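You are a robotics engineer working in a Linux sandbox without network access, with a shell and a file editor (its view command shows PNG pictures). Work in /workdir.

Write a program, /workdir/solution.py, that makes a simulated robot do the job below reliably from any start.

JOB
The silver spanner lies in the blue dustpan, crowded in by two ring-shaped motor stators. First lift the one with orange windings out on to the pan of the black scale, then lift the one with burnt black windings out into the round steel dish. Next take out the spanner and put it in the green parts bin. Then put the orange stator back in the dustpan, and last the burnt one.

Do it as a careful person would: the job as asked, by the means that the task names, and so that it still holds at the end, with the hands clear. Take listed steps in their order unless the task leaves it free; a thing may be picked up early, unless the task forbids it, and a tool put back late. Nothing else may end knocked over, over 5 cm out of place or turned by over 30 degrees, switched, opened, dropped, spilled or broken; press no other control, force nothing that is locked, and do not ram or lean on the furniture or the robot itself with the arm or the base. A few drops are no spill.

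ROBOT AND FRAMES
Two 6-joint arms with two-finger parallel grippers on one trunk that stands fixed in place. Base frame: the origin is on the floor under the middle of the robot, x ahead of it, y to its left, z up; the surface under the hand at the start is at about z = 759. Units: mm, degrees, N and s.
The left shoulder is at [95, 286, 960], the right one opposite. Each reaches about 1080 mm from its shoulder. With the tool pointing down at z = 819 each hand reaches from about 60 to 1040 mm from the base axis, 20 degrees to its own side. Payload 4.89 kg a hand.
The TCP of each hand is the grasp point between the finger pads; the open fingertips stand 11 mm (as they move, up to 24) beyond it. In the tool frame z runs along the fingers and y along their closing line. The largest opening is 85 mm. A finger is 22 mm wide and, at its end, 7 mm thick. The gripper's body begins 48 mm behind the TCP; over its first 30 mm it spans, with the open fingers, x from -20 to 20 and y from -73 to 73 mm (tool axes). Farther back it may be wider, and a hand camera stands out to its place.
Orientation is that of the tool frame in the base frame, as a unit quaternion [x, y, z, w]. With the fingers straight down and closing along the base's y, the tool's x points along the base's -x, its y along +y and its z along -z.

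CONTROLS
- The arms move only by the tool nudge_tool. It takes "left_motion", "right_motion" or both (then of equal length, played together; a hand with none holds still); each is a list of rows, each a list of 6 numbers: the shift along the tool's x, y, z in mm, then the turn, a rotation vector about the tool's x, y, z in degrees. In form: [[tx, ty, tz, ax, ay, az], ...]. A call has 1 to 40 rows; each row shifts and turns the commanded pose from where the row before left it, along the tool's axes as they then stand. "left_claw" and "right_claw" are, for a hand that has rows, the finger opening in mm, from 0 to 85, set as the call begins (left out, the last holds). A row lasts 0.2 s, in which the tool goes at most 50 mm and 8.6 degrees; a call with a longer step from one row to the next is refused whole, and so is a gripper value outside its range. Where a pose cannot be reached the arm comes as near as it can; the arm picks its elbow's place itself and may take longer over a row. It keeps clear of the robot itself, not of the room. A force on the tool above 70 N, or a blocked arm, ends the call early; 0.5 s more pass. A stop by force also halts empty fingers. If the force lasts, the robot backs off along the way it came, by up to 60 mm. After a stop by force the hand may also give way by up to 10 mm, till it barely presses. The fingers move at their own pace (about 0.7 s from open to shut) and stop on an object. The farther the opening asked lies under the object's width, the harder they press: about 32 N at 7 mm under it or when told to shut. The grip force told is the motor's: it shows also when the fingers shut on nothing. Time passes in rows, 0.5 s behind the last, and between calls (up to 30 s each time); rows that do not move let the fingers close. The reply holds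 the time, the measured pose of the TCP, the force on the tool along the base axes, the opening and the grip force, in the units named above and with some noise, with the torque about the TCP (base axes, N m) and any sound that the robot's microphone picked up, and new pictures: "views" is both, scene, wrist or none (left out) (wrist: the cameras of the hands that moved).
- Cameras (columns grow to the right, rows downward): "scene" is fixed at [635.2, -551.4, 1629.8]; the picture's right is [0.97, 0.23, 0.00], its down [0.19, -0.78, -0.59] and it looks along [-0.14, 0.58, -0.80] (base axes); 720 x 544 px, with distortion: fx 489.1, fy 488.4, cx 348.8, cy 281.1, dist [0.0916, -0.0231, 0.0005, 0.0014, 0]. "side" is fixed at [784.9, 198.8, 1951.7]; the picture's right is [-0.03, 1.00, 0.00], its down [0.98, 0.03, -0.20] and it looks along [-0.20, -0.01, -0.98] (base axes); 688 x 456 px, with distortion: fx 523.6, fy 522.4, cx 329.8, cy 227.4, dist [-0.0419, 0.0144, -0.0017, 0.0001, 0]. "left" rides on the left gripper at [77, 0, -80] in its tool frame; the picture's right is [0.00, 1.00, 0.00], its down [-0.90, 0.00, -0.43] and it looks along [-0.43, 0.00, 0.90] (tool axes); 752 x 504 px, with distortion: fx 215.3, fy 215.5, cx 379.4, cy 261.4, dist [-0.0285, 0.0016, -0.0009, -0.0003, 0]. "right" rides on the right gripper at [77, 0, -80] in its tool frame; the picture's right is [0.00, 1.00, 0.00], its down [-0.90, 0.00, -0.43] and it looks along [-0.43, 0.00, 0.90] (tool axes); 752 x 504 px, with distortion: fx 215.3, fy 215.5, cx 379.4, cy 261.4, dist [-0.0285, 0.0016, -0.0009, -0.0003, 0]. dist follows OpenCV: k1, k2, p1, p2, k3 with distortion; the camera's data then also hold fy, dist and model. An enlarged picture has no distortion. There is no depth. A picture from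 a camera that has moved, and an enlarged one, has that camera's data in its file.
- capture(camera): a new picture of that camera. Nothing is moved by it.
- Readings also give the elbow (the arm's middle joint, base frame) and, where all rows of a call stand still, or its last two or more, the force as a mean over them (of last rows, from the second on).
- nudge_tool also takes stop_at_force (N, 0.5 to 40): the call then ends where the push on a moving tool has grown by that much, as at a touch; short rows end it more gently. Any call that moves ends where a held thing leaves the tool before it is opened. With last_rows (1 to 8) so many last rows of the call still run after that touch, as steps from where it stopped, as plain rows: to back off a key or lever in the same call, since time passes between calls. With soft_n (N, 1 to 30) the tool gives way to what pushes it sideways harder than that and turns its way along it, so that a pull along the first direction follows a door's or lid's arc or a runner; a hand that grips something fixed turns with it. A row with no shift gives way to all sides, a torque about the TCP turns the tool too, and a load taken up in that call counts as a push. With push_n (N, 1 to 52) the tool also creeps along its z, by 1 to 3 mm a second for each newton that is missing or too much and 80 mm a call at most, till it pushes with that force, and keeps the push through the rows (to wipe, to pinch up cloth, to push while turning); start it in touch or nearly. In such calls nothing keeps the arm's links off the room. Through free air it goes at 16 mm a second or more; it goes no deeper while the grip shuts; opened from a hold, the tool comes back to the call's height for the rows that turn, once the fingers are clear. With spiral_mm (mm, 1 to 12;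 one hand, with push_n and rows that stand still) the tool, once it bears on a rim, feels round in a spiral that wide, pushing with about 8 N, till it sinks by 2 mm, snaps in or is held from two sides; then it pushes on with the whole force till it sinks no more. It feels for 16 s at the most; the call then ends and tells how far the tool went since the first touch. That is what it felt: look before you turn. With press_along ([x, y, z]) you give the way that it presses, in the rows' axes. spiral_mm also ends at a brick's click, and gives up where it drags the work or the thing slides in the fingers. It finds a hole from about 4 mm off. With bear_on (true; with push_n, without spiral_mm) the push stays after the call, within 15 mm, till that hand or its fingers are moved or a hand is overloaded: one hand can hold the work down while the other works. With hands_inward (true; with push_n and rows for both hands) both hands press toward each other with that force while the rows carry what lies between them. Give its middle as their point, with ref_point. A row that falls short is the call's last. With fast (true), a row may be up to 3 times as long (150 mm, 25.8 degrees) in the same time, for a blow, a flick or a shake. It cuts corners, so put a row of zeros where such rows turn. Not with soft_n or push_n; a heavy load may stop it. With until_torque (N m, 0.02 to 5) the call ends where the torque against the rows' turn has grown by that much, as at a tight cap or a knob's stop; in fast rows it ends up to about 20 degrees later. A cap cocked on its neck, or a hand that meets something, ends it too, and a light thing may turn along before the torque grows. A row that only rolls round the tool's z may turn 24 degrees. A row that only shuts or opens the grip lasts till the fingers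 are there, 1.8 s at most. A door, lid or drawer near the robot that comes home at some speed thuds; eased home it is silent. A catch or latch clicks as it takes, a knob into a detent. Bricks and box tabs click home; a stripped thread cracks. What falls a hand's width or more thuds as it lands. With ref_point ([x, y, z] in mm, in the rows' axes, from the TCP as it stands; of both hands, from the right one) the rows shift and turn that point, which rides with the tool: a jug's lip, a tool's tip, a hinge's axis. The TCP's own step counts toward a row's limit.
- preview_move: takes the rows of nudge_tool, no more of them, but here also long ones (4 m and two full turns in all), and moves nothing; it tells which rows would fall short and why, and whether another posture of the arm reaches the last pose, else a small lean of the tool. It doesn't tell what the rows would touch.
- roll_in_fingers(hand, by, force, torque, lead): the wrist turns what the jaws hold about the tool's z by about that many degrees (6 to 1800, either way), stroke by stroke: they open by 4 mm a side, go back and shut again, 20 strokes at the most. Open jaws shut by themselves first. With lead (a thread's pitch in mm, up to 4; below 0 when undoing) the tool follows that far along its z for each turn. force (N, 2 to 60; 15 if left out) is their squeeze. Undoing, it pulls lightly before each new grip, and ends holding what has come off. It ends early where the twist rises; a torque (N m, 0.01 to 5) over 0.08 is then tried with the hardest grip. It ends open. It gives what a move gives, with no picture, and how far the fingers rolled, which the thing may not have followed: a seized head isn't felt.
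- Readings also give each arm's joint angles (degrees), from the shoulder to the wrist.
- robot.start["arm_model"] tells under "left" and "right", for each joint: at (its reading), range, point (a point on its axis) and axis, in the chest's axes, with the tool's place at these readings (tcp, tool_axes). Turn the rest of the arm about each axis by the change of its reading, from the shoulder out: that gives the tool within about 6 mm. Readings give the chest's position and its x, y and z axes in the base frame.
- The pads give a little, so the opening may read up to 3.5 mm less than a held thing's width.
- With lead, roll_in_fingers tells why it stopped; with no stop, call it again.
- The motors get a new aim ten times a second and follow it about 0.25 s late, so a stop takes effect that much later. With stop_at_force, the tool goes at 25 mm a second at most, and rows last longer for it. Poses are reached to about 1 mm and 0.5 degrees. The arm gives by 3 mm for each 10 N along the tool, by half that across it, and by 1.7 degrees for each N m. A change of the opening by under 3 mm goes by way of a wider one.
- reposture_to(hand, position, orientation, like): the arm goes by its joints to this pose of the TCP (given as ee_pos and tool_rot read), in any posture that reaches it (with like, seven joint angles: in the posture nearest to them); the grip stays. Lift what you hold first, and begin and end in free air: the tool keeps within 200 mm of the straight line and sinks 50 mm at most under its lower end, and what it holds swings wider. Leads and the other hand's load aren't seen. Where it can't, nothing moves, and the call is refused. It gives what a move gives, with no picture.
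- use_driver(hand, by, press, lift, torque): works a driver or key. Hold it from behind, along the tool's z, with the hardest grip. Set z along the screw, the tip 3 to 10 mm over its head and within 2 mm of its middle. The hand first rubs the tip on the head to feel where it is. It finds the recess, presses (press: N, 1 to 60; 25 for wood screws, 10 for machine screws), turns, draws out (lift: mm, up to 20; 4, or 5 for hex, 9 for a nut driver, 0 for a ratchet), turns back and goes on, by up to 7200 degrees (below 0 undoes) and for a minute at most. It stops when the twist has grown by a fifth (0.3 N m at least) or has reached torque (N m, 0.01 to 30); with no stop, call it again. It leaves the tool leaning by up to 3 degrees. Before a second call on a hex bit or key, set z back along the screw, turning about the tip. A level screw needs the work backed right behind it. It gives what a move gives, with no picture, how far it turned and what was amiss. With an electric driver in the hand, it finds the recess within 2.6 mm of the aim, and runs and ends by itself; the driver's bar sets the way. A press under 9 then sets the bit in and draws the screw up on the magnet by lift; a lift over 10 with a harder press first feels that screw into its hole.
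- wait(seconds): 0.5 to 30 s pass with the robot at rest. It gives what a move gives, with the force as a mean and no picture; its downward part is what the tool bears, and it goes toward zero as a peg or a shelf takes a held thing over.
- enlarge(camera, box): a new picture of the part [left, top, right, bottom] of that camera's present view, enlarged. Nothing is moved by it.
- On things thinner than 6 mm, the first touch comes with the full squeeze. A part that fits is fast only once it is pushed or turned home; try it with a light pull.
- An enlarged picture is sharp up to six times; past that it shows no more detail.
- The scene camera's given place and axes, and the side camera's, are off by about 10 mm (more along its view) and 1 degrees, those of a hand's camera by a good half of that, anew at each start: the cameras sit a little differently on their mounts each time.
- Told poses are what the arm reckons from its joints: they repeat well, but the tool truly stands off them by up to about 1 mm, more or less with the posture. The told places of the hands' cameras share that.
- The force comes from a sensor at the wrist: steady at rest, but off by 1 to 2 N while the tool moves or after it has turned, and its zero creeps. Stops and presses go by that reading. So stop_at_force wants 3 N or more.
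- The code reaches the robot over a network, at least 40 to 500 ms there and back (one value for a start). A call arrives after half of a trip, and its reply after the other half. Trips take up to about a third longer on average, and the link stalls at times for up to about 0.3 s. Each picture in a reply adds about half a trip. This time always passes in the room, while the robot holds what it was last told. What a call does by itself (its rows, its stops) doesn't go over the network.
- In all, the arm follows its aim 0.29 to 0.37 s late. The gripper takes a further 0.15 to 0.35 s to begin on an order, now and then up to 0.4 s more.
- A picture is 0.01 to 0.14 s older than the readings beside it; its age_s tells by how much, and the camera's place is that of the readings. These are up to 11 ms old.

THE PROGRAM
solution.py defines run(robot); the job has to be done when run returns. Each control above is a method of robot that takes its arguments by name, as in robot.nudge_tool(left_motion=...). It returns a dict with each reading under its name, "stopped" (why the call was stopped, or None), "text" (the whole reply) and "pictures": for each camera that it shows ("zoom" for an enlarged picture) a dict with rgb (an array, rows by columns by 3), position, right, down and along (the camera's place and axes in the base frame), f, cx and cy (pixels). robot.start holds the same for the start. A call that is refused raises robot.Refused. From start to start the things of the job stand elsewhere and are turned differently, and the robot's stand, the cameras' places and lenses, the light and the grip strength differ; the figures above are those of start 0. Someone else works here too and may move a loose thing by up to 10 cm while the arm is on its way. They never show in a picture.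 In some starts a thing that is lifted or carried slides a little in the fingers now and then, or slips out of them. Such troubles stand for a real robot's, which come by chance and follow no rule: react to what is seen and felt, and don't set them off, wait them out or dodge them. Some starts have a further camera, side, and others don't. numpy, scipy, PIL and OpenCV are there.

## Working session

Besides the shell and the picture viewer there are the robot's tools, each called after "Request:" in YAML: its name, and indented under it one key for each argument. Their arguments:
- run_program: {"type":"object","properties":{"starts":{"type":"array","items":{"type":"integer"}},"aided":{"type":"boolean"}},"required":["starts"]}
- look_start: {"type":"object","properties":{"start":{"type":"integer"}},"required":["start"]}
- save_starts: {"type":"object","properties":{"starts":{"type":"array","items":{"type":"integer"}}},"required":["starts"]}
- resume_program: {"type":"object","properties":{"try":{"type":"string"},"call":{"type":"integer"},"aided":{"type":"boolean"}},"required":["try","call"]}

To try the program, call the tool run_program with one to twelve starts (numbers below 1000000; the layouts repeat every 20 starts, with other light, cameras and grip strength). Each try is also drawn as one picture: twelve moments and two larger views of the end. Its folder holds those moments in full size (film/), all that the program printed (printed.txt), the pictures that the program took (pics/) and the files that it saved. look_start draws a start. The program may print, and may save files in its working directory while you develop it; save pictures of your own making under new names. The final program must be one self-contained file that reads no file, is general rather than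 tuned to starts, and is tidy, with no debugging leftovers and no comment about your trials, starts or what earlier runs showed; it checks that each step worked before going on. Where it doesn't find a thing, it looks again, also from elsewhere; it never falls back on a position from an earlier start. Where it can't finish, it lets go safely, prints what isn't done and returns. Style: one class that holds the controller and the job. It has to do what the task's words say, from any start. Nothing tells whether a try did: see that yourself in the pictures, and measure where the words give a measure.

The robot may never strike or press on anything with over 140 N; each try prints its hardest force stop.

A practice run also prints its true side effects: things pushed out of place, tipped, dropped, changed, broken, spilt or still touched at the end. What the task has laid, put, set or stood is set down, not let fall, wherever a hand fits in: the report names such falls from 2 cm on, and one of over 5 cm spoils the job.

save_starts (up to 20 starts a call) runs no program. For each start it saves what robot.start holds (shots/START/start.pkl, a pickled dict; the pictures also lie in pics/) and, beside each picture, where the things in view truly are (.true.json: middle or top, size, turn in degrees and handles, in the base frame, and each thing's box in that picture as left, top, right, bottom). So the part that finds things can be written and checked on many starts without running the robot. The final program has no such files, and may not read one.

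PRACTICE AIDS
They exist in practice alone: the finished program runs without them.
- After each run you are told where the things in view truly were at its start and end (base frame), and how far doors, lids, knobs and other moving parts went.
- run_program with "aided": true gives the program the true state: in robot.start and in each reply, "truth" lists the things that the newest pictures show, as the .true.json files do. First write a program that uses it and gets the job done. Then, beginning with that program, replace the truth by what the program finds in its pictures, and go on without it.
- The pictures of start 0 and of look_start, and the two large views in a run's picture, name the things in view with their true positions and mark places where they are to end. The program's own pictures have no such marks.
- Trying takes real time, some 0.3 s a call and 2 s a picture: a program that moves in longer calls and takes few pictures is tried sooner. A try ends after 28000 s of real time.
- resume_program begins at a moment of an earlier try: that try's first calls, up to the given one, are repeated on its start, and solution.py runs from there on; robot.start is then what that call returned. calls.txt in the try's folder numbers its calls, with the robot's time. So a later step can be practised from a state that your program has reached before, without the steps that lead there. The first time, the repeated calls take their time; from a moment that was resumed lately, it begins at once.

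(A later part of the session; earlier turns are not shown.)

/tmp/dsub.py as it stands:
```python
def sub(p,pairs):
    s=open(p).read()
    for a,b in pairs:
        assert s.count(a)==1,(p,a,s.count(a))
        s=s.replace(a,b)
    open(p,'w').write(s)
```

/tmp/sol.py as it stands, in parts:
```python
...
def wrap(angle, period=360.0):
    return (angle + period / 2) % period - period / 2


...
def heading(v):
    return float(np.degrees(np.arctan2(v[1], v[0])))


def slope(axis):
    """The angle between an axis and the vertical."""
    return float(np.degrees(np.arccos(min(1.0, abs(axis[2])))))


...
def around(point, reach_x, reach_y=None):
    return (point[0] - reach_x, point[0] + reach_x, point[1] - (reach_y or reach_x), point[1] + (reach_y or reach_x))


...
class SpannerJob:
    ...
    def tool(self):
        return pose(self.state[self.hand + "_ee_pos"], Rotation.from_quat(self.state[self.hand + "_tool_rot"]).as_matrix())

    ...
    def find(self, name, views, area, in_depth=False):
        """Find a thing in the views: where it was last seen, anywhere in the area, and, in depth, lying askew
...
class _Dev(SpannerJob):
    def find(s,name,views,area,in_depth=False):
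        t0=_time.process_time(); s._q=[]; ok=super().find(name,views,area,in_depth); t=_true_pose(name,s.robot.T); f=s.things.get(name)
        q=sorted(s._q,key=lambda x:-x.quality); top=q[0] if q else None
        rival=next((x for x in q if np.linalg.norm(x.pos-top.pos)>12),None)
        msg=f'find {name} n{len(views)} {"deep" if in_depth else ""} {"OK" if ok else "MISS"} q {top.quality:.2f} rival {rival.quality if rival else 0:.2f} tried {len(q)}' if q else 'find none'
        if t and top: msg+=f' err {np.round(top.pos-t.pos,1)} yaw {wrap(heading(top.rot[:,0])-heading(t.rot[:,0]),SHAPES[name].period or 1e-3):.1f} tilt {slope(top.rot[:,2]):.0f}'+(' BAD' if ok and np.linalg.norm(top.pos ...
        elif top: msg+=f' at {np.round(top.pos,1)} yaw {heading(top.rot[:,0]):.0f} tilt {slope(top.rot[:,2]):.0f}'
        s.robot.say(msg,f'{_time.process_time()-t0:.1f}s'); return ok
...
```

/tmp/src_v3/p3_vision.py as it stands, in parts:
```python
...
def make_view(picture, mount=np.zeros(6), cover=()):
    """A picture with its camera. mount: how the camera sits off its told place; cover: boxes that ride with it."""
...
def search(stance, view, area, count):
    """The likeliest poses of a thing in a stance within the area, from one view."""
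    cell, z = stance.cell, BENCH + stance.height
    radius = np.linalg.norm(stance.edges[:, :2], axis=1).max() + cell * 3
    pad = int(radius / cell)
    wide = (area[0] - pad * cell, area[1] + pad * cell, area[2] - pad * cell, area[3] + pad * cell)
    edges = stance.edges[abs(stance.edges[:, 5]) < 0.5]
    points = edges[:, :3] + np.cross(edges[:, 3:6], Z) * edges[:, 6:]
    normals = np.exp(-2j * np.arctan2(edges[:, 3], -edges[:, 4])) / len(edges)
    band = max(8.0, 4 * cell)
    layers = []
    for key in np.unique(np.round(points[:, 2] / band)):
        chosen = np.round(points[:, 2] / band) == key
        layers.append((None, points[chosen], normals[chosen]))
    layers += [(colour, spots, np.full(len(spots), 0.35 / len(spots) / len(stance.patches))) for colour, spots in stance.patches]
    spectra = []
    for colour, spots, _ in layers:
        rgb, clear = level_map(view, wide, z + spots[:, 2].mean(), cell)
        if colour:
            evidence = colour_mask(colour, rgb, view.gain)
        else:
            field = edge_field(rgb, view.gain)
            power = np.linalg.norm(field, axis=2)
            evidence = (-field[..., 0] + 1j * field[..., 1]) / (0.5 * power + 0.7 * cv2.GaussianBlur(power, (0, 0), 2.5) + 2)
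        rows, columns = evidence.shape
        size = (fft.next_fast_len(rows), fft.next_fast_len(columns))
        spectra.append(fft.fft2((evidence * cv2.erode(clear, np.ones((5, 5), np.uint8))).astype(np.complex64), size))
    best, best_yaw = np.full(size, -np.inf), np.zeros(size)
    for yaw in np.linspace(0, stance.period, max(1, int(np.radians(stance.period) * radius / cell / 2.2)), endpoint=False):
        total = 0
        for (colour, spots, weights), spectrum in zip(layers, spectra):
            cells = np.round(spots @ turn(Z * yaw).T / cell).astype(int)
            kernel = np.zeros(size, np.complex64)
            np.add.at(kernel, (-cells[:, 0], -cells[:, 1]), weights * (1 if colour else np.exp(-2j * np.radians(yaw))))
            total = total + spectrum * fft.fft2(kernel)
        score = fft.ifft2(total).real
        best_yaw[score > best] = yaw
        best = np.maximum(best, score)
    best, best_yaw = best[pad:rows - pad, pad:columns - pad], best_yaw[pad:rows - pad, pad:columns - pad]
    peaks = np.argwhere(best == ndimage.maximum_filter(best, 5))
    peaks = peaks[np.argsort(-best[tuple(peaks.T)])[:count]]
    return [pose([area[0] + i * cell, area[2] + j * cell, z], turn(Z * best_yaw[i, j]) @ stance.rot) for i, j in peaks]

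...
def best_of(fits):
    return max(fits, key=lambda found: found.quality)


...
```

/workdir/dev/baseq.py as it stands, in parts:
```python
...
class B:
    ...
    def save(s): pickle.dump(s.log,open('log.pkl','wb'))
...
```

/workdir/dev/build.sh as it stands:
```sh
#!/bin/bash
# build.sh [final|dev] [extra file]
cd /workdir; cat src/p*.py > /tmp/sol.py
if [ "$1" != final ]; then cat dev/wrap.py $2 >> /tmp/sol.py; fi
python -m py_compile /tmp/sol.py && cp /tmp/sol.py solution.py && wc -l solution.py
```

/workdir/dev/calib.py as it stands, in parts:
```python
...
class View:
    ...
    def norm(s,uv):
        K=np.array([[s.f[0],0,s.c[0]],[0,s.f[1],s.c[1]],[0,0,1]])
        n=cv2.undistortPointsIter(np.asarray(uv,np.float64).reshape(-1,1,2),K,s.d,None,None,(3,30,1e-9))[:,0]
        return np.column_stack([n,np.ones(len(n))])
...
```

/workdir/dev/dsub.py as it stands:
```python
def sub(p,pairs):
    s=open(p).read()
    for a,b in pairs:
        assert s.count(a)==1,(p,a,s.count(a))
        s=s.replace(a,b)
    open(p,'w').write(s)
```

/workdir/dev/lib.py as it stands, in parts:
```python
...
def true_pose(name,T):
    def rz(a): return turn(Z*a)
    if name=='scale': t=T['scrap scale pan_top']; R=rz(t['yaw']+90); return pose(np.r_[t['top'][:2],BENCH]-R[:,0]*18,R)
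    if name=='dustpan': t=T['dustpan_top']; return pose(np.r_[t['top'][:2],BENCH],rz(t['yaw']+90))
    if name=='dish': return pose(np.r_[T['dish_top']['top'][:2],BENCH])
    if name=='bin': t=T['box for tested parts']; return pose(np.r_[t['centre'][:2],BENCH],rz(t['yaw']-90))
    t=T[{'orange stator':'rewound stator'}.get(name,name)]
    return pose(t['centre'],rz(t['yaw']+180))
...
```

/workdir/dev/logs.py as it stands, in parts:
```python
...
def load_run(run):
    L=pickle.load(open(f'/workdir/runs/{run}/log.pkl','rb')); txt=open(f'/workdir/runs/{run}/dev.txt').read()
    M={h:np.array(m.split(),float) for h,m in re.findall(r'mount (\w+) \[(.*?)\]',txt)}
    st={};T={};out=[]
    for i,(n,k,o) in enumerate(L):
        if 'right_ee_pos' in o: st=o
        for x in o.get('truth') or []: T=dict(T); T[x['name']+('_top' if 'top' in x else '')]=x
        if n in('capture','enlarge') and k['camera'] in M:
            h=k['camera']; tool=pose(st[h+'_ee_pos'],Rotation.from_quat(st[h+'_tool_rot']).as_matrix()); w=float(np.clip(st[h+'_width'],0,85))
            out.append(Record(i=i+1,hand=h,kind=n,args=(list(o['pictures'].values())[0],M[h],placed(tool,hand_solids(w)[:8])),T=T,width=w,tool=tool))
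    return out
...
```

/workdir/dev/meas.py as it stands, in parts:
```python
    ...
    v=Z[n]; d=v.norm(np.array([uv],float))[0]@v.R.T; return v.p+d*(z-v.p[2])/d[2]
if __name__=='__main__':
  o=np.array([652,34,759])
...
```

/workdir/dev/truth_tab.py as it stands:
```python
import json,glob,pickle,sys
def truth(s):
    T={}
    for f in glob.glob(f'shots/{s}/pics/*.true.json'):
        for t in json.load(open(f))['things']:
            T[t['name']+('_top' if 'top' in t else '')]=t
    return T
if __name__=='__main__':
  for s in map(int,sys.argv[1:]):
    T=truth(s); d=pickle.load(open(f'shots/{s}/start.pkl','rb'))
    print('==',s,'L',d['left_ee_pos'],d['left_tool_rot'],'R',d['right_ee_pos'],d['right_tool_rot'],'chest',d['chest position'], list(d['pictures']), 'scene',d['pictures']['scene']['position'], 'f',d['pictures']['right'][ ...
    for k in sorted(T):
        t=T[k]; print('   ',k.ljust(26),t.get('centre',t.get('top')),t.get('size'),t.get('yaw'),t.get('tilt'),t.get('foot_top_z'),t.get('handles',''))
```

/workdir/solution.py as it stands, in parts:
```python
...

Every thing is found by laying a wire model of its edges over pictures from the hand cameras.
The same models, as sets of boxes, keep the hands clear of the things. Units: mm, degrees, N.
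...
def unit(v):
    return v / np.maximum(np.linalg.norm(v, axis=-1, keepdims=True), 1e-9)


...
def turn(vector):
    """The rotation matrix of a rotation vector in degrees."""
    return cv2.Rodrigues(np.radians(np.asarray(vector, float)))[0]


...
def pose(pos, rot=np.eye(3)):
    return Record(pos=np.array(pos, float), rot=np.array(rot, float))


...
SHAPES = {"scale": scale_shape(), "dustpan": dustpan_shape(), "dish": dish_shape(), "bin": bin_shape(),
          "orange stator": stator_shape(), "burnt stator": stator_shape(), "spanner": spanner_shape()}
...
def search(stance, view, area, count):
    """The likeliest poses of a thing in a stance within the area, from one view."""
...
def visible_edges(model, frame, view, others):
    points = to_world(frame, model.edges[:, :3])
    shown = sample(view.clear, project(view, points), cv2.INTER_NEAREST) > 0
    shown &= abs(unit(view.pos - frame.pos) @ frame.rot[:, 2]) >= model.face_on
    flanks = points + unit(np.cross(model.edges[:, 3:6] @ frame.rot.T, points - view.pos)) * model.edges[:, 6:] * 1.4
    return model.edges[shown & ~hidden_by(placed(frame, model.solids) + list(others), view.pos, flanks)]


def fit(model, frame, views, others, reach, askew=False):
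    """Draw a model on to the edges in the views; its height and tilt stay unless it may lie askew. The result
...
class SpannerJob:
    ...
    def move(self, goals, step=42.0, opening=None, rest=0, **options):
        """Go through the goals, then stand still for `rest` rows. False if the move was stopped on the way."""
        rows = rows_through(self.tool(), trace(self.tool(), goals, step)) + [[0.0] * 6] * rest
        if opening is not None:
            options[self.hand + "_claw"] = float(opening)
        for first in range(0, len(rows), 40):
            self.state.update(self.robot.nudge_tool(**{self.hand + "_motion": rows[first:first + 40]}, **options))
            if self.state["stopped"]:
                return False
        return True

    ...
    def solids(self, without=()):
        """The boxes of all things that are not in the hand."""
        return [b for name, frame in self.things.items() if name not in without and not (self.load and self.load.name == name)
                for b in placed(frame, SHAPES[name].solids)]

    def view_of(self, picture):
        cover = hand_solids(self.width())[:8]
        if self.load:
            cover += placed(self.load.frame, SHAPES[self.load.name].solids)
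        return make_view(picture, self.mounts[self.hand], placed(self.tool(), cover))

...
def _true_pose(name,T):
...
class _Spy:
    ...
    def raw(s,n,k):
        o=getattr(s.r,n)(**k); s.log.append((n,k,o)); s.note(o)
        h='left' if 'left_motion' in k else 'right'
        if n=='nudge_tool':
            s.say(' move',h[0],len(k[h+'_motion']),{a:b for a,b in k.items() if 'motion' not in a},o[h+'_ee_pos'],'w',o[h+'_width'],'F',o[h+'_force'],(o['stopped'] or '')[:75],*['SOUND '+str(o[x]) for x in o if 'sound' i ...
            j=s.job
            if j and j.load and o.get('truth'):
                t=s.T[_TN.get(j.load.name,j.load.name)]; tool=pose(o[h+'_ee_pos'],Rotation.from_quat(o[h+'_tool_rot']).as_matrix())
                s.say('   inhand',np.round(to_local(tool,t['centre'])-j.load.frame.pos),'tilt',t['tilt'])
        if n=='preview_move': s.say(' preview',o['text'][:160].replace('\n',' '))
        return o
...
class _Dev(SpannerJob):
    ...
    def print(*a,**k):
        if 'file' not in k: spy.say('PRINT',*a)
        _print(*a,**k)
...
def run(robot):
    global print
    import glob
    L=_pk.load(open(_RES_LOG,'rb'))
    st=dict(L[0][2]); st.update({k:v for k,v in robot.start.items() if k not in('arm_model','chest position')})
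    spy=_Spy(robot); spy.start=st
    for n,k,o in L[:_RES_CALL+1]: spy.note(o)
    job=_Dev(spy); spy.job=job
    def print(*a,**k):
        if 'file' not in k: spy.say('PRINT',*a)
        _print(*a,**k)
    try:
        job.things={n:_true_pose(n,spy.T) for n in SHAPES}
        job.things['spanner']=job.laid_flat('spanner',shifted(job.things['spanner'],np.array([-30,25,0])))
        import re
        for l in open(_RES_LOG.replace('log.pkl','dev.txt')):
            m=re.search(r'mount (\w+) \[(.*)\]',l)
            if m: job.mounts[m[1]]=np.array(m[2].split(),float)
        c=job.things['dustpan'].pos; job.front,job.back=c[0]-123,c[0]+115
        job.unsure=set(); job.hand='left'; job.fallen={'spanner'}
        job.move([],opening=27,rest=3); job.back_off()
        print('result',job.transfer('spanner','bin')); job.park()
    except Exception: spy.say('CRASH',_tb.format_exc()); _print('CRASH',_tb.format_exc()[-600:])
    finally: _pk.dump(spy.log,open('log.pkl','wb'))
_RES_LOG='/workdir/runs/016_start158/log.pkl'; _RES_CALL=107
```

```bash
cd /workdir && cat > /tmp/t34.py <<'EOF'
import sys,pickle,os,re,importlib.util
os.chdir('/tmp')
spec=importlib.util.spec_from_file_location('S','/workdir/solution.py'); S=importlib.util.module_from_spec(spec); spec.loader.exec_module(S)
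import numpy as np,cv2
from PIL import Image
X,Y,Z=S.X,S.Y,S.Z
def load(run,src):
    L=pickle.load(open(f'/workdir/runs/{run}/log.pkl','rb')); T={}
    for n,k,o in pickle.load(open(f'/workdir/runs/{src}/log.pkl','rb')):
        for t in o.get('truth') or []: T[t['name']+('_top' if 'top' in t else '')]=t
    j=S.SpannerJob(S.Record(start=L[0][2])); j.things={n:S._true_pose(n,T) for n in S.SHAPES}; j.unsure=set()
    for l in open(f'/workdir/runs/{src}/dev.txt'):
        m=re.search(r'mount (\w+) \[(.*)\]',l)
        if m: j.mounts[m[1]]=np.array(m[2].split(),float)
    V=[]
    for i,(n,k,o) in enumerate(L[:48]):
        if n=='nudge_tool': j.state.update(o); j.hand='left' if 'left_motion' in k else 'right'
        if n=='enlarge': V.append((i,j.view_of(o['pictures']['zoom'])))
    return j,V
if __name__=='__main__':
  rows=[]
  for run,src in (('017_start255','016_start255'),('018_start158','016_start158')):
    j,V=load(run,src); t=j.things['spanner']; tiles=[]
    for i,v in V[:12]:
        out=[]
        for roll in (90,-90):
            f=S.pose(t.pos,t.rot@S.turn(X*roll)); m=S.SHAPES['spanner']
            g=S.fit(m,f,[v],j.solids(without=['spanner']),4,True)
            out.append(f'cos {S.unit(v.pos-f.pos)@f.rot[:,2]:.2f} vis {len(S.visible_edges(m,f,v,j.solids(without=["spanner"])))/len(m.edges):.2f} q {g.quality:.2f} err {np.round(g.pos-f.pos)}')
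        print(run,i,*out,sep=' | ')
        im=cv2.resize(v.rgb,(400,268)); cv2.putText(im,str(i),(4,20),0,0.7,(255,255,0),2); tiles.append(im)
    tiles+= [tiles[0]*0]*(12-len(tiles))
    Image.fromarray(np.vstack([np.hstack(tiles[k:k+4]) for k in (0,4,8)])).save(f'/workdir/view/edge_{run}.png')
EOF
python /tmp/t34.py
```

```text
017_start255 | 5 | cos -0.41 vis 0.00 q 0.00 err [0. 0. 0.] | cos 0.41 vis 0.00 q 0.00 err [0. 0. 0.]
017_start255 | 8 | cos -0.43 vis 0.00 q 0.00 err [0. 0. 0.] | cos 0.43 vis 0.00 q 0.00 err [0. 0. 0.]
017_start255 | 11 | cos -0.16 vis 0.00 q 0.00 err [0. 0. 0.] | cos 0.16 vis 0.00 q 0.00 err [0. 0. 0.]
017_start255 | 14 | cos -0.42 vis 0.00 q 0.00 err [0. 0. 0.] | cos 0.42 vis 0.00 q 0.00 err [0. 0. 0.]
017_start255 | 17 | cos -0.40 vis 0.00 q 0.00 err [0. 0. 0.] | cos 0.40 vis 0.00 q 0.00 err [0. 0. 0.]
017_start255 | 20 | cos -0.13 vis 0.00 q 0.00 err [0. 0. 0.] | cos 0.13 vis 0.00 q 0.00 err [0. 0. 0.]
017_start255 | 23 | cos -0.74 vis 0.64 q 0.63 err [-13.   2.   9.] | cos 0.74 vis 1.00 q 0.73 err [-5.  1.  4.]
017_start255 | 26 | cos -0.77 vis 0.61 q 0.67 err [-12.   2.   6.] | cos 0.77 vis 1.00 q 0.69 err [ 3.  1. -4.]
017_start255 | 30 | cos -0.40 vis 0.00 q 0.00 err [0. 0. 0.] | cos 0.40 vis 0.00 q 0.00 err [0. 0. 0.]
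017_start255 | 33 | cos -0.46 vis 0.00 q 0.00 err [0. 0. 0.] | cos 0.46 vis 0.00 q 0.00 err [0. 0. 0.]
017_start255 | 37 | cos -0.70 vis 0.64 q 0.70 err [-8.  1.  4.] | cos 0.70 vis 1.00 q 0.76 err [-4.  1.  4.]
017_start255 | 40 | cos -0.73 vis 0.62 q 0.70 err [-4.  0.  0.] | cos 0.73 vis 1.00 q 0.71 err [ 4.  2. -5.]
018_start158 | 5 | cos -0.18 vis 0.00 q 0.00 err [0. 0. 0.] | cos 0.18 vis 0.00 q 0.00 err [0. 0. 0.]
018_start158 | 8 | cos -0.44 vis 0.00 q 0.00 err [0. 0. 0.] | cos 0.44 vis 0.00 q 0.00 err [0. 0. 0.]
018_start158 | 11 | cos -0.17 vis 0.00 q 0.00 err [0. 0. 0.] | cos 0.17 vis 0.00 q 0.00 err [0. 0. 0.]
018_start158 | 14 | cos 0.12 vis 0.00 q 0.00 err [0. 0. 0.] | cos -0.12 vis 0.00 q 0.00 err [0. 0. 0.]
018_start158 | 17 | cos -0.43 vis 0.00 q 0.00 err [0. 0. 0.] | cos 0.43 vis 0.00 q 0.00 err [0. 0. 0.]
018_start158 | 20 | cos -0.42 vis 0.00 q 0.00 err [0. 0. 0.] | cos 0.42 vis 0.00 q 0.00 err [0. 0. 0.]
018_start158 | 23 | cos -0.36 vis 0.00 q 0.00 err [0. 0. 0.] | cos 0.36 vis 0.00 q 0.00 err [0. 0. 0.]
018_start158 | 26 | cos -0.59 vis 0.18 q 0.22 err [-2.  6.  2.] | cos 0.59 vis 0.34 q 0.33 err [ 0.  5. -0.]
018_start158 | 29 | cos 0.04 vis 0.00 q 0.00 err [0. 0. 0.] | cos -0.04 vis 0.00 q 0.00 err [0. 0. 0.]
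018_start158 | 32 | cos 0.31 vis 0.00 q 0.00 err [0. 0. 0.] | cos -0.31 vis 0.00 q 0.00 err [0. 0. 0.]
018_start158 | 35 | cos -0.76 vis 0.15 q 0.13 err [-0.  1.  3.] | cos 0.76 vis 0.26 q 0.21 err [-2.  5.  9.]
018_start158 | 38 | cos -0.76 vis 0.00 q 0.00 err [0. 0. 0.] | cos 0.76 vis 0.00 q 0.00 err [0. 0. 0.]
```

View /workdir/view/edge_017_start255.png

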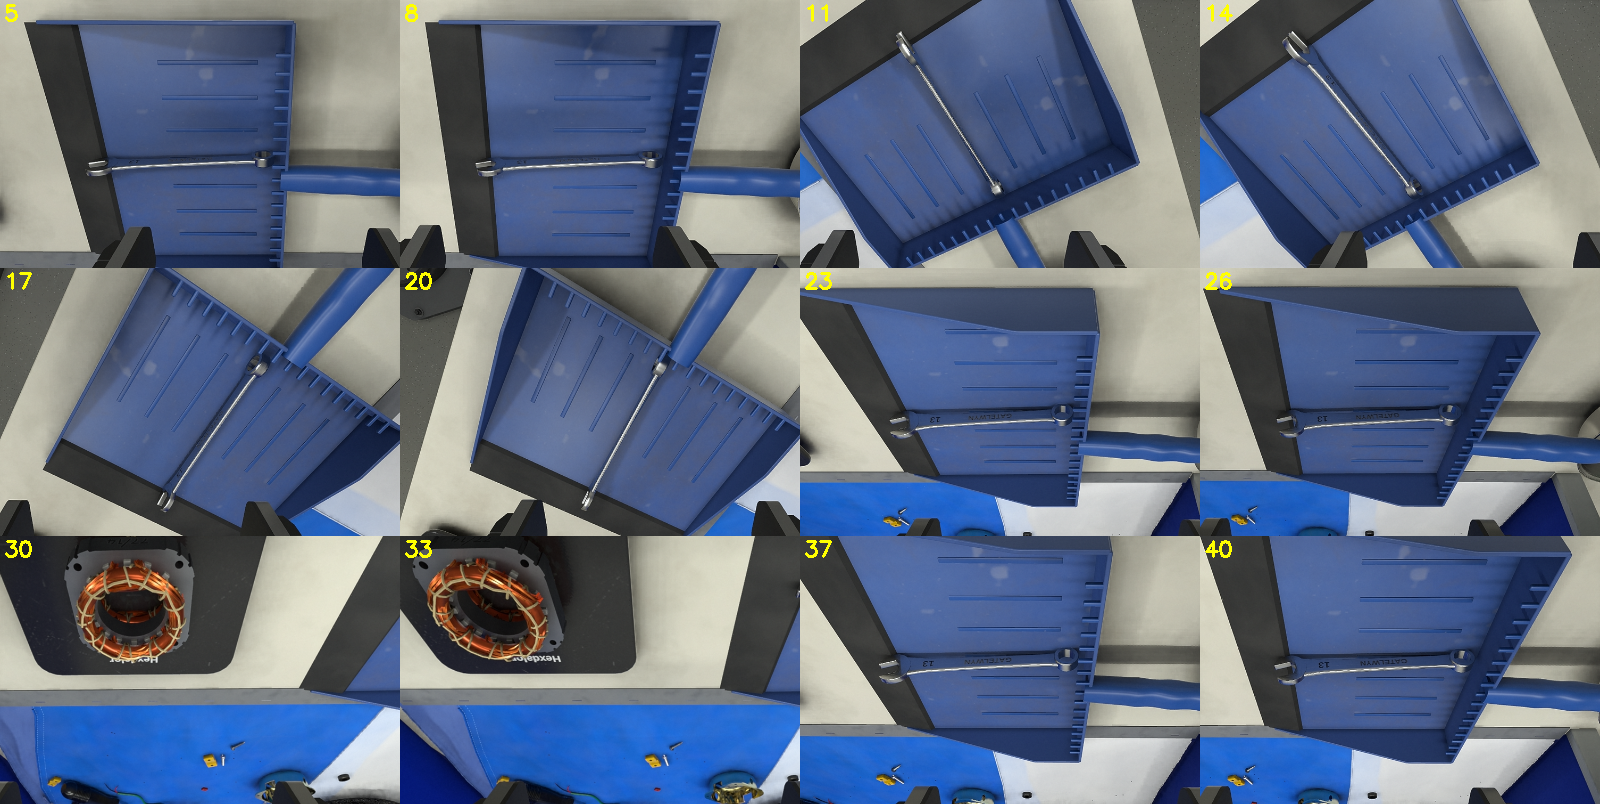

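View /workdir/view/edge_018_start158.png

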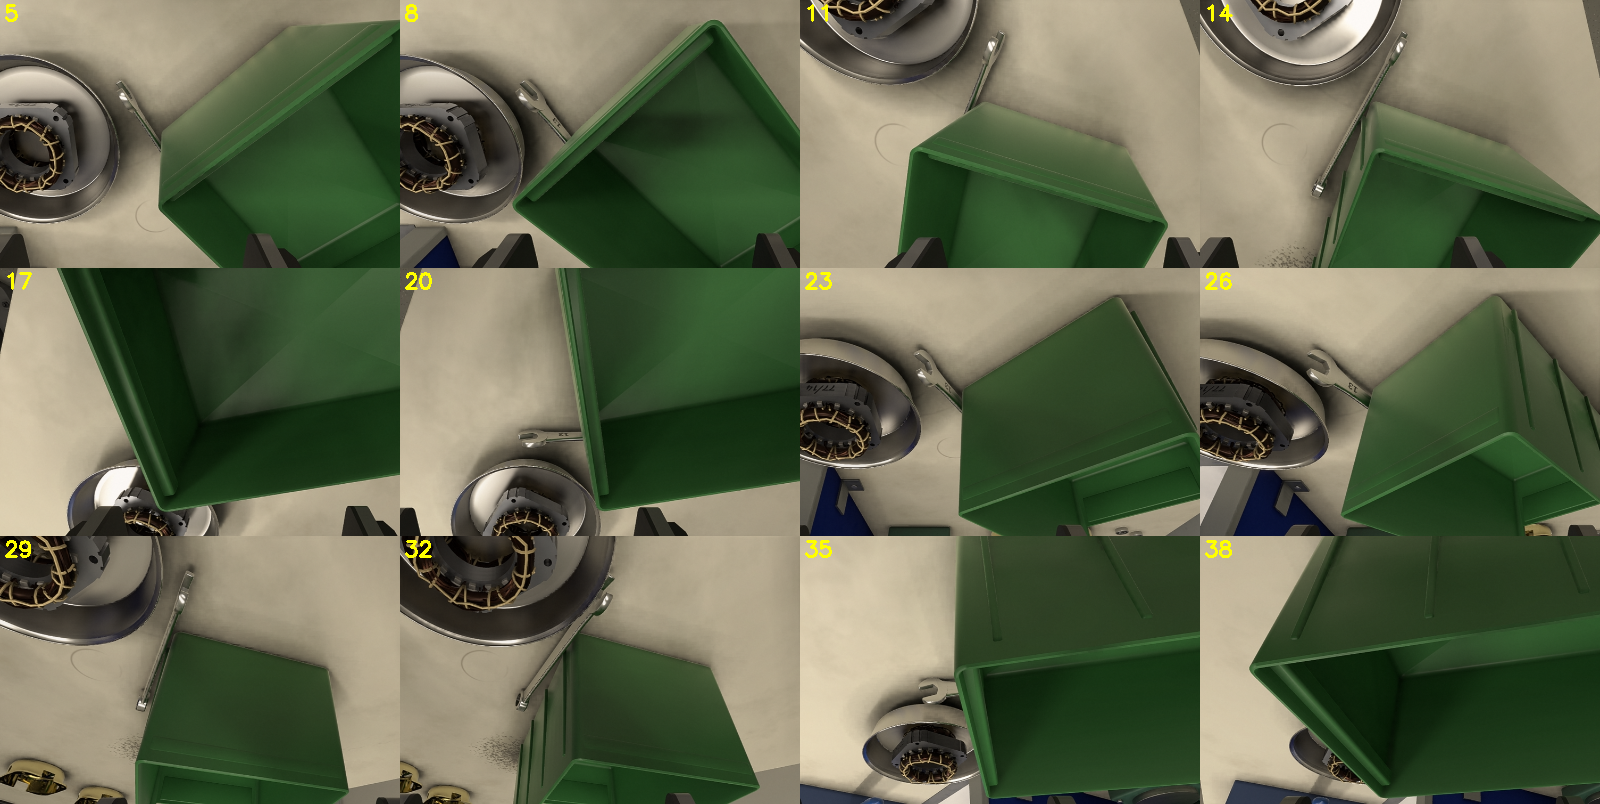

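```bash
cd /workdir && cat /tmp/t18.py; echo ------; cat /tmp/t22.py; echo -----; cat dev/lib.py | head -40; cat dev/logs.py
```

```text
import sys,os; sys.path.insert(0,'dev')
from logs import *
KEY={'orange stator':'rewound stator'}
class R: start={}
class J(SpannerJob):
    def match(s,*a): f=super().match(*a); s.q.append(f); return f
for run in sys.argv[1:]:
    A=load_run(run); done=set()
    D=[(A[k-1],A[k]) for k in range(len(A)) if A[k].kind=='enlarge' and A[k].width>80]
    for (wa,a),(wb,b) in zip(D,D[1:]):
        if b.i-a.i!=3 or np.linalg.norm(a.tool.pos-b.tool.pos)<85 or abs(a.tool.pos[2]-b.tool.pos[2])>3: continue
        mid=(a.tool.pos+b.tool.pos)/2+[10,0,0]
        for n in('orange stator','burnt stator','spanner'):
            t=a.T[KEY.get(n,n)]; c=np.array(t['centre']); key=(n,tuple(np.round(c/5)))
            if np.linalg.norm((c-mid)[:2])>(45 if t['tilt']<3 else 130) or (key in done and t['tilt']<3) or (key,tuple(np.round(mid/40))) in done: continue
            if n=='spanner' and a.T['burnt stator']['centre'][2]<790 : continue
            done.add(key); done.add((key,tuple(np.round(mid/40)))); out=f'{run[-3:]} {a.i} {n[:6]} z{c[2]:.0f} t{t["tilt"]} off {np.linalg.norm((c-mid)[:2]):.0f}'
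            for V,ar in(([make_view(*a.args),make_view(*b.args)],around(mid,110)),([make_view(*wa.args),make_view(*wb.args)],around(mid,200,260))):
                j=J(R); j.q=[]; j.things={k:true_pose(k,a.T) for k in SHAPES if k!=n}
                t0=time.time(); ok=j.find(n,V,ar,True); f=best_of(j.q)
                riv=max([x.quality for x in j.q if np.linalg.norm(x.pos-c)>15],default=0)
                out+=f' | {ok:d} q {f.quality:.2f} riv {riv:.2f} e {np.linalg.norm(f.pos-c):.1f} t {slope(f.rot[:,2]):.0f} {time.time()-t0:.1f}s'
            print(out,flush=True)
------
import sys,os; sys.path.insert(0,'dev')
from logs import *
class R: start={}
class J(SpannerJob):
    def match(s,*a): f=super().match(*a); s.q.append(f); return f
n='spanner'; m=SHAPES[n]; ims=[]
for run in sys.argv[2:]:
    A=load_run(run); done=set()
    D=[(A[k-1],A[k]) for k in range(len(A)) if A[k].kind=='enlarge' and A[k].width>80]
    for (wa,a),(wb,b) in zip(D,D[1:]):
        if b.i-a.i!=3 or np.linalg.norm(a.tool.pos-b.tool.pos)<85 or abs(a.tool.pos[2]-b.tool.pos[2])>3: continue
        mid=(a.tool.pos+b.tool.pos)/2+[10,0,0]
        c=np.array(a.T[n]['centre']); key=tuple(np.round(mid[:2]/100))
        if np.linalg.norm((c-mid)[:2])<330 or key in done: continue
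        done.add(key); out=f'{run[-3:]} {a.i}'
        for V,ar in(([make_view(*a.args),make_view(*b.args)],around(mid,110)),([make_view(*wa.args),make_view(*wb.args)],around(mid,200,260))):
            j=J(R); j.q=[]; j.things={k:true_pose(k,a.T) for k in SHAPES if k!=n}
            t0=time.time(); ok=j.find(n,V,ar,True); f=best_of(j.q)
            out+=f' | {ok:d} q {f.quality:.2f} e {np.linalg.norm(f.pos-c):.0f} z {f.pos[2]-BENCH:.0f} t {slope(f.rot[:,2]):.0f} {time.time()-t0:.1f}s'
            if f.quality>.45 and np.linalg.norm(f.pos-c)>15:
                im=draw(V[0],m,f,others=j.solids(without=[n])); p=project(V[0],f.pos).astype(int); r=int(V[0].focus[0]*130/np.linalg.norm(f.pos-V[0].pos))
                im=cv2.getRectSubPix(im,(2*r,int(1.44*r)),tuple(map(float,p))); im=cv2.resize(im,(400,288)); cv2.putText(im,f'{f.quality:.2f} t{slope(f.rot[:,2]):.0f}',(5,25),0,.8,(0,0,255),2); ims.append((f.quality,im))
        print(out,flush=True)
ims.sort(key=lambda x:-x[0])
if ims: cv2.imwrite(sys.argv[1],mos([i for q,i in ims[:12]],4,400))
-----
import pickle,sys,time,glob
for f in sorted(glob.glob('/workdir/src/p[1-5]*.py')): exec(compile(open(f).read(),f,'exec'))
np.set_printoptions(precision=1,suppress=True,linewidth=200)
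from truth_tab import truth
from mosaic import mos
import cal2
def true_pose(name,T):
    def rz(a): return turn(Z*a)
    if name=='scale': t=T['scrap scale pan_top']; R=rz(t['yaw']+90); return pose(np.r_[t['top'][:2],BENCH]-R[:,0]*18,R)
    if name=='dustpan': t=T['dustpan_top']; return pose(np.r_[t['top'][:2],BENCH],rz(t['yaw']+90))
    if name=='dish': return pose(np.r_[T['dish_top']['top'][:2],BENCH])
    if name=='bin': t=T['box for tested parts']; return pose(np.r_[t['centre'][:2],BENCH],rz(t['yaw']-90))
    t=T[{'orange stator':'rewound stator'}.get(name,name)]
    return pose(t['centre'],rz(t['yaw']+180))
def err(name,f,t):
    m=SHAPES[name]; return f"d {f.pos-t.pos} yaw {wrap(heading(f.rot[:,0])-heading(t.rot[:,0]),m.period or 1e-3):5.1f} tilt {slope(f.rot[:,2]):4.1f} q {getattr(f,'quality',0):.2f} sh {getattr(f,'share',0):.2f}"
def draw(view,model,frame,im=None,others=(),crop=None):
    if im is None: im=view.rgb[...,::-1].copy()
    e=visible_edges(model,frame,view,others)
    if len(e):
        P=to_world(frame,e[:,:3]); n,off,w=match_edges(view,P,e[:,3:6]@frame.rot.T,e[:,6],1.0)
        for p,k in zip(project(view,P+n*e[:,6:]),w): cv2.circle(im,(int(p[0]*8),int(p[1]*8)),10,(0,255,0) if k>.4 else (0,0,255),-1,cv2.LINE_AA,3)
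    return im
_c={}
def load_old(s):
    """views of the first aided runs: list of (tag,hand,view,truth)"""
    L=pickle.load(open(f'/workdir/runs/004_start{s}/log.pkl','rb'))
    fix={h:cal2.calibrate([cal2.View(o['pictures'][h]) for t,o in L if t.startswith('cal') or t=='start'],(420,1000,-650,900))[0] for h in('right','left')}
    T=truth(s); out=[]; last={}
    for t,o in L:
        if 'right_ee_pos' in o: last=o
        for x in o.get('truth') or []: T=dict(T); T[x['name']+('_top' if 'top' in x else '')]=x
        for c,p in o.get('pictures',{}).items():
            h=min(('left','right'),key=lambda h:np.linalg.norm(np.array(last[h+'_ee_pos'])-p['position']))
            if c in('scene','side'): continue
            tool=pose(last[h+'_ee_pos'],Rotation.from_quat(last[h+'_tool_rot']).as_matrix())
            cover=placed(tool,hand_solids(min(85,last[h+'_width']))[:8])
            out.append((t,h,(p,fix[h],cover),T))
    return out
"""Load the views of a dev run: list of Record(i,hand,kind,view,T,width,tool)"""
from lib import *
import re
def load_run(run):
    L=pickle.load(open(f'/workdir/runs/{run}/log.pkl','rb')); txt=open(f'/workdir/runs/{run}/dev.txt').read()
    M={h:np.array(m.split(),float) for h,m in re.findall(r'mount (\w+) \[(.*?)\]',txt)}
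    st={};T={};out=[]
    for i,(n,k,o) in enumerate(L):
        if 'right_ee_pos' in o: st=o
        for x in o.get('truth') or []: T=dict(T); T[x['name']+('_top' if 'top' in x else '')]=x
        if n in('capture','enlarge') and k['camera'] in M:
            h=k['camera']; tool=pose(st[h+'_ee_pos'],Rotation.from_quat(st[h+'_tool_rot']).as_matrix()); w=float(np.clip(st[h+'_width'],0,85))
            out.append(Record(i=i+1,hand=h,kind=n,args=(list(o['pictures'].values())[0],M[h],placed(tool,hand_solids(w)[:8])),T=T,width=w,tool=tool))
    return out
def others_of(T,n): return [b for k in SHAPES if k!=n for b in placed(true_pose(k,T),SHAPES[k].solids)]
```

```bash
cd /workdir && cat > /tmp/t35.py <<'EOF'
# regression set: pairs of close views of things that lie askew or in odd places; cached
import sys,os; sys.path.insert(0,'dev')
from logs import *
KEY={'orange stator':'rewound stator'}
if not os.path.exists('/tmp/askew.pkl'):
    C=[]
    for run in sorted(os.path.basename(d) for d in glob.glob('runs/01[012356]_*')):
        A=load_run(run); done=set(); D=[a for a in A if a.kind=='enlarge' and a.width>80]
        for a,b in zip(D,D[1:]):
            if b.i-a.i!=3 or np.linalg.norm(a.tool.pos-b.tool.pos)<85 or abs(a.tool.pos[2]-b.tool.pos[2])>3: continue
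            mid=(a.tool.pos+b.tool.pos)/2+[10,0,0]
            for n in('orange stator','burnt stator','spanner'):
                t=a.T[KEY.get(n,n)]; c=np.array(t['centre']); key=(n,tuple(np.round(c/5))); tilt=min(t['tilt'],180-t['tilt'])
                odd=tilt>5 or c[2]>(775 if n=='spanner' else 805)
                if not odd or np.linalg.norm((c-mid)[:2])>90 or key in done or (n=='spanner' and tilt>80): continue
                done.add(key); C.append((f'{run[:3]}_{run[-3:]} {a.i} {n[:6]} z{c[2]:.0f} t{tilt}',n,c,mid,a.args,b.args,{k:true_pose(k,a.T) for k in SHAPES if k!=n}))
    sys.path.insert(0,'/tmp'); import t34; os.chdir('/workdir')
    pickle.dump(C,open('/tmp/askew.pkl','wb'))
C=pickle.load(open('/tmp/askew.pkl','rb'))
class R: start={}
class J(SpannerJob):
    def match(s,*a): f=super().match(*a); s.q.append(f); return f
for tag,n,c,mid,a,b,things in C[int(sys.argv[1])::2]:
    j=J(R); j.q=[]; j.things=dict(things); t0=time.time(); ok=j.find(n,[make_view(*a),make_view(*b)],around(mid,110),True); f=best_of(j.q)
    print(f'{tag:36s} q {f.quality:.2f} e {np.linalg.norm(f.pos-c):5.1f} t {slope(f.rot[:,2]):2.0f} {time.time()-t0:.0f}s',flush=True)
EOF
export OMP_NUM_THREADS=1; python /tmp/t35.py 0 > /tmp/a0.txt 2>&1; python /tmp/t35.py 1 > /tmp/b0.txt 2>&1; cat /tmp/a0.txt /tmp/b0.txt | sort > /tmp/before.txt; wc -l /tmp/before.txt
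python - <<'EOF'
import sys; sys.path.insert(0,'dev')
from dsub import sub
sub('src/p3_vision.py',[
('''    edges = stance.edges[abs(stance.edges[:, 5]) < 0.5]
    points = edges[:, :3] + np.cross(edges[:, 3:6], Z) * edges[:, 6:]
    normals = np.exp(-2j * np.arctan2(edges[:, 3], -edges[:, 4])) / len(edges)
    band = max(8.0, 4 * cell)
    layers = []
    for key in np.unique(np.round(points[:, 2] / band)):
        chosen = np.round(points[:, 2] / band) == key
        layers.append((None, points[chosen], normals[chosen]))
    layers += [(colour, spots, np.full(len(spots), 0.35 / len(spots) / len(stance.patches))) for colour, spots in stance.patches]
''','''    sight = np.array([np.mean(area[:2]), np.mean(area[2:]), z]) - view.pos
    edges = stance.edges[abs(stance.edges[:, 5]) < 0.97]
    points = edges[:, :3] + np.cross(edges[:, 3:6], Z) * edges[:, 6:]
    bands = np.round(points[:, 2] / max(8.0, 4 * cell))
    layers = [(None, points[bands == band], edges[bands == band, 3:6]) for band in np.unique(bands)]
    layers += [(colour, spots, None) for colour, spots in stance.patches]
'''),
('''        total = 0
        for (colour, spots, weights), spectrum in zip(layers, spectra):
            cells = np.round(spots @ turn(Z * yaw).T / cell).astype(int)
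            kernel = np.zeros(size, np.complex64)
            np.add.at(kernel, (-cells[:, 0], -cells[:, 1]), weights * (1 if colour else np.exp(-2j * np.radians(yaw))))
''','''        total, rot = 0, turn(Z * yaw)
        for (colour, spots, tangents), spectrum in zip(layers, spectra):
            if colour:
                weights = 0.35 / len(spots) / len(stance.patches)
            else:
                runs = tangents @ rot.T - tangents[:, 2:] * sight / sight[2]
                weights = np.exp(-2j * np.arctan2(runs[:, 0], -runs[:, 1])) / len(edges)
            cells = np.round(spots @ rot.T / cell).astype(int)
            kernel = np.zeros(size, np.complex64)
            np.add.at(kernel, (-cells[:, 0], -cells[:, 1]), weights)
'''),
])
EOF
```

```text
34 /tmp/before.txt
```

```bash
cd /workdir && export OMP_NUM_THREADS=1; (python /tmp/t35.py 0 > /tmp/a1.txt 2>&1 & python /tmp/t35.py 1 > /tmp/b1.txt 2>&1; wait); cat /tmp/a1.txt /tmp/b1.txt | sort > /tmp/after.txt; paste /tmp/before.txt <(cut -c37- /tmp/after.txt)
dev/build.sh dev
cat > /tmp/t36.py <<'EOF'
import sys; sys.path.insert(0,'/tmp')
from t34 import *
j,V=load('017_start255','016_start255'); t=j.things.pop('spanner'); V=dict(V)
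for a,b in((23,26),(37,40)):
    for st in S.SHAPES['spanner'].stances[-2:]:
        for v in (V[a],V[b]):
            print(a,[(tuple(np.round(g.pos-t.pos).astype(int).tolist()),round(S.wrap(S.heading(g.rot[:,0])-S.heading(t.rot[:,0])))) for g in S.search(st,v,S.around(t.pos,110),6)])
    j.things.pop('spanner',None); ok=j.find('spanner',[V[a],V[b]],S.around(t.pos+[-30,25,0],110),True); f=j.things.get('spanner')
    print(ok,f and (round(f.quality,2),np.round(f.pos-t.pos),S.slope(f.rot[:,2])))
EOF
python /tmp/t36.py
```

```text
010_120 98 burnt  z796 t73           q 0.31 e  18.3 t  0 8s	 q 0.31 e  18.3 t  0 9s
010_121 119 spanne z793 t19          q 0.79 e   0.7 t 19 10s	 q 0.79 e   0.7 t 19 13s
010_121 168 orange z796 t73          q 0.62 e   0.9 t 74 8s	 q 0.62 e   0.8 t 74 8s
010_123 49 orange z787 t9            q 0.68 e   1.0 t  9 1s	 q 0.68 e   1.0 t  9 1s
010_124 149 spanne z792 t18          q 0.78 e   2.9 t 18 10s	 q 0.78 e   2.9 t 18 10s
010_124 98 burnt  z801 t10           q 0.64 e   2.4 t 10 8s	 q 0.64 e   2.4 t 10 8s
010_126 180 orange z786 t8           q 0.69 e   1.6 t  9 1s	 q 0.69 e   1.6 t  9 1s
010_129 111 spanne z797 t21          q 0.79 e   1.2 t 22 11s	 q 0.79 e   1.2 t 22 11s
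010_139 110 burnt  z796 t90          q 0.62 e   1.3 t 89 10s	 q 0.62 e   1.3 t 89 8s
011_120 98 burnt  z797 t41           q 0.70 e   2.6 t 40 9s	 q 0.69 e   2.6 t 39 8s
011_121 184 orange z794 t27          q 0.66 e   1.0 t 27 8s	 q 0.66 e   1.0 t 27 8s
011_123 101 burnt  z795 t33          q 0.62 e   1.1 t 33 9s	 q 0.62 e   1.1 t 33 8s
011_123 155 spanne z795 t22          q 0.78 e   1.7 t 22 10s	 q 0.78 e   1.7 t 22 10s
011_123 49 orange z786 t8            q 0.69 e   2.0 t  8 2s	 q 0.69 e   2.0 t  8 2s
011_145 109 spanne z790 t16          q 0.85 e   0.7 t 17 1s	 q 0.85 e   0.7 t 17 1s
011_148 167 orange z795 t31          q 0.67 e   1.9 t 31 7s	 q 0.67 e   1.9 t 31 8s
012_150 111 spanne z794 t23          q 0.76 e   6.1 t 25 11s	 q 0.76 e   6.1 t 25 10s
012_151 144 spanne z795 t22          q 0.73 e   2.3 t 21 9s	 q 0.73 e   2.3 t 21 11s
012_151 163 spanne z792 t21          q 0.78 e   2.8 t 18 1s	 q 0.78 e   2.8 t 18 1s
012_151 182 spanne z791 t20          q 0.74 e   2.7 t 18 1s	 q 0.74 e   2.7 t 18 1s
012_153 111 spanne z796 t21          q 0.77 e   2.9 t 21 10s	 q 0.77 e   2.9 t 21 12s
012_154 121 spanne z791 t18          q 0.70 e   1.5 t 18 1s	 q 0.70 e   1.5 t 18 1s
012_156 131 spanne z834 t53          q 0.60 e  64.0 t  9 10s	 q 0.68 e   3.1 t 51 11s
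012_158 123 spanne z829 t55          q 0.59 e  10.7 t 45 10s	 q 0.60 e  10.0 t 45 12s
015_151 113 spanne z791 t20          q 0.74 e  27.9 t  0 1s	 q 0.74 e  27.9 t  0 1s
015_151 159 spanne z791 t19          q 0.71 e  28.5 t  0 1s	 q 0.71 e  28.5 t  0 1s
015_151 178 spanne z789 t17          q 0.77 e  26.3 t  0 1s	 q 0.77 e  26.3 t  0 1s
016_150 187 spanne z805 t2           q 0.80 e   1.8 t  0 9s	 q 0.80 e   1.8 t  0 11s
016_156 111 spanne z795 t20          q 0.79 e   1.7 t 21 9s	 q 0.79 e   1.7 t 21 11s
016_156 136 spanne z796 t21          q 0.77 e   2.6 t 21 1s	 q 0.77 e   2.6 t 21 1s
016_156 161 spanne z796 t21          q 0.78 e   2.0 t 21 10s	 q 0.78 e   2.0 t 21 11s
016_252 111 spanne z792 t17          q 0.80 e   0.9 t 18 8s	 q 0.80 e   0.9 t 18 11s
016_252 150 spanne z788 t17          q 0.79 e   2.2 t 15 1s	 q 0.79 e   2.2 t 15 1s
016_263 111 spanne z803 t2           q 0.79 e   3.7 t  1 9s	 q 0.79 e   3.7 t  1 11s
1292 solution.py
23 [((-22, 104, -4), -95), ((-56, 102, -4), -89), ((82, 100, -4), 89), ((-68, 102, -4), -89), ((100, 100, -4), 89), ((72, 100, -4), 89)]
23 [((14, -68, -4), -92), ((-16, -68, -4), -92), ((-6, -68, -4), -92), ((4, -68, -4), -92), ((34, -70, -4), -92), ((4, -110, -4), -92)]
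23 [((-20, 104, -4), 87), ((6, 100, -4), -92), ((-2, 104, -4), 87), ((-10, 104, -4), 87), ((-42, 104, -4), 89), ((24, 100, -4), -92)]
23 [((46, -70, -4), 87), ((32, -70, -4), 87), ((2, -68, -4), 87), ((8, -68, -4), 87), ((-8, -70, -4), 87), ((20, -68, -4), 87)]
True (0.51, array([ 4., 37., -9.]), 8.537736462515939e-07)
37 [((-28, 104, -4), -95), ((80, 100, -4), 89), ((96, 100, -4), 89), ((22, 102, -4), 89), ((60, 100, -4), 89), ((-4, 16, -4), 1)]
37 [((-2, -68, -4), -92), ((-12, -68, -4), -92), ((12, -68, -4), -92), ((-2, -110, -4), -92), ((-98, -72, -4), -89), ((-2, 2, -4), 4)]
37 [((-8, 104, -4), 87), ((2, 104, -4), 87), ((42, 104, -4), 87), ((74, 100, -4), -92), ((56, 100, -4), -92), ((64, 100, -4), -92)]
37 [((34, -70, -4), 87), ((46, -70, -4), 87), ((8, -70, -4), 87), ((-6, -70, -4), 87), ((26, -70, -4), 87), ((-12, -70, -4), 87)]
True (0.52, array([-60., -12.,  53.]), 22.30150421974525)
```

```bash
cd /workdir && cat > /tmp/t36.py <<'EOF'
import sys; sys.path.insert(0,'/tmp')
from t34 import *
j,V=load('017_start255','016_start255'); t=j.things.pop('spanner'); V=dict(V)
mf=S.ndimage.maximum_filter
for size in (5,15,31):
  S.ndimage.maximum_filter=lambda a,s: mf(a,size)
  for a in (23,26,37,40):
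    out=[]
    for st in S.SHAPES['spanner'].stances[-2:]+S.SHAPES['spanner'].stances[:1]:
        G=S.search(st,V[a],S.around(t.pos,110),200)
        r=[(k,np.round(g.pos-t.pos)[:2].astype(int).tolist(),round(S.wrap(S.heading(g.rot[:,0])-S.heading(t.rot[:,0])))) for k,g in enumerate(G) if np.linalg.norm((g.pos-t.pos)[:2])<16 and abs(S.wrap(S.heading(g.rot[:,0])-S.heading(t.rot[:,0]),180))<10]
        out.append(r[:2])
    print(size,a,out)
EOF
python /tmp/t36.py
cat > /tmp/t37.py <<'EOF'
import sys,os; sys.path.insert(0,'dev')
from logs import *
C=pickle.load(open('/tmp/askew.pkl','rb'))
class R: start={}
class J(SpannerJob):
    def match(s,*a): f=super().match(*a); s.q.append(f); return f
SHAPES['spanner'].good=2
for tag,n,c,mid,a,b,things in C:
    if not tag.startswith('015_151'): continue
    j=J(R); j.q=[]; j.things=dict(things); t0=time.time(); ok=j.find(n,[make_view(*a),make_view(*b)],around(mid,110),True); f=best_of(j.q)
    print(f'{tag:36s} q {f.quality:.2f} e {f.pos-c} t {slope(f.rot[:,2]):2.0f} yaw {heading(f.rot[:,0]):.0f} {time.time()-t0:.0f}s', 'best near truth',max([x.quality for x in j.q if np.linalg.norm(x.pos-c)<6],default=0),flush=True)
EOF
python /tmp/t37.py
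```

```text
5 23 [[(19, [-2, -2], -177), (22, [-2, -12], 4)], [(19, [0, -4], 4), (20, [-2, -10], -1)], [(4, [0, -12], 4), (6, [10, -10], -172)]]
5 26 [[(10, [-2, 2], 4), (21, [-4, 14], 4)], [(14, [0, -2], 4), (34, [6, 4], 4)], [(1, [0, -2], -177), (4, [-8, -10], 1)]]
5 37 [[(16, [-4, 0], 4), (18, [-2, -12], 4)], [(17, [-2, -10], -1), (19, [0, 2], 4)], [(4, [-2, -2], -177), (5, [-2, -12], 4)]]
5 40 [[(5, [-2, 2], 4), (6, [-2, -12], 4)], [(15, [0, -2], 4), (17, [-2, -12], -1)], [(0, [0, -2], -177), (4, [-4, 10], 4)]]
15 23 [[], [(8, [0, -4], 4)], [(4, [0, -12], 4)]]
15 26 [[(4, [-2, 2], 4)], [(7, [0, -2], 4)], [(1, [0, -2], -177)]]
15 37 [[], [(7, [-2, -10], -1)], [(4, [-2, -2], -177)]]
15 40 [[(3, [-2, 2], 4)], [(5, [0, -2], 4)], [(0, [0, -2], -177)]]
31 23 [[], [], []]
31 26 [[(3, [-2, 2], 4)], [(5, [0, -2], 4)], [(1, [0, -2], -177)]]
31 37 [[], [], []]
31 40 [[(3, [-2, 2], 4)], [], [(0, [0, -2], -177)]]
015_151 113 spanne z791 t20          q 0.81 e [1.08 2.04 0.37] t 19 yaw 81 13s best near truth 0.8127197435987527
015_151 159 spanne z791 t19          q 0.82 e [ 1.19  1.59 -1.1 ] t 18 yaw 87 15s best near truth 0.8216311586042842
015_151 178 spanne z789 t17          q 0.82 e [ 1.29  1.91 -1.04] t 16 yaw 93 15s best near truth 0.8239489054408892
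```

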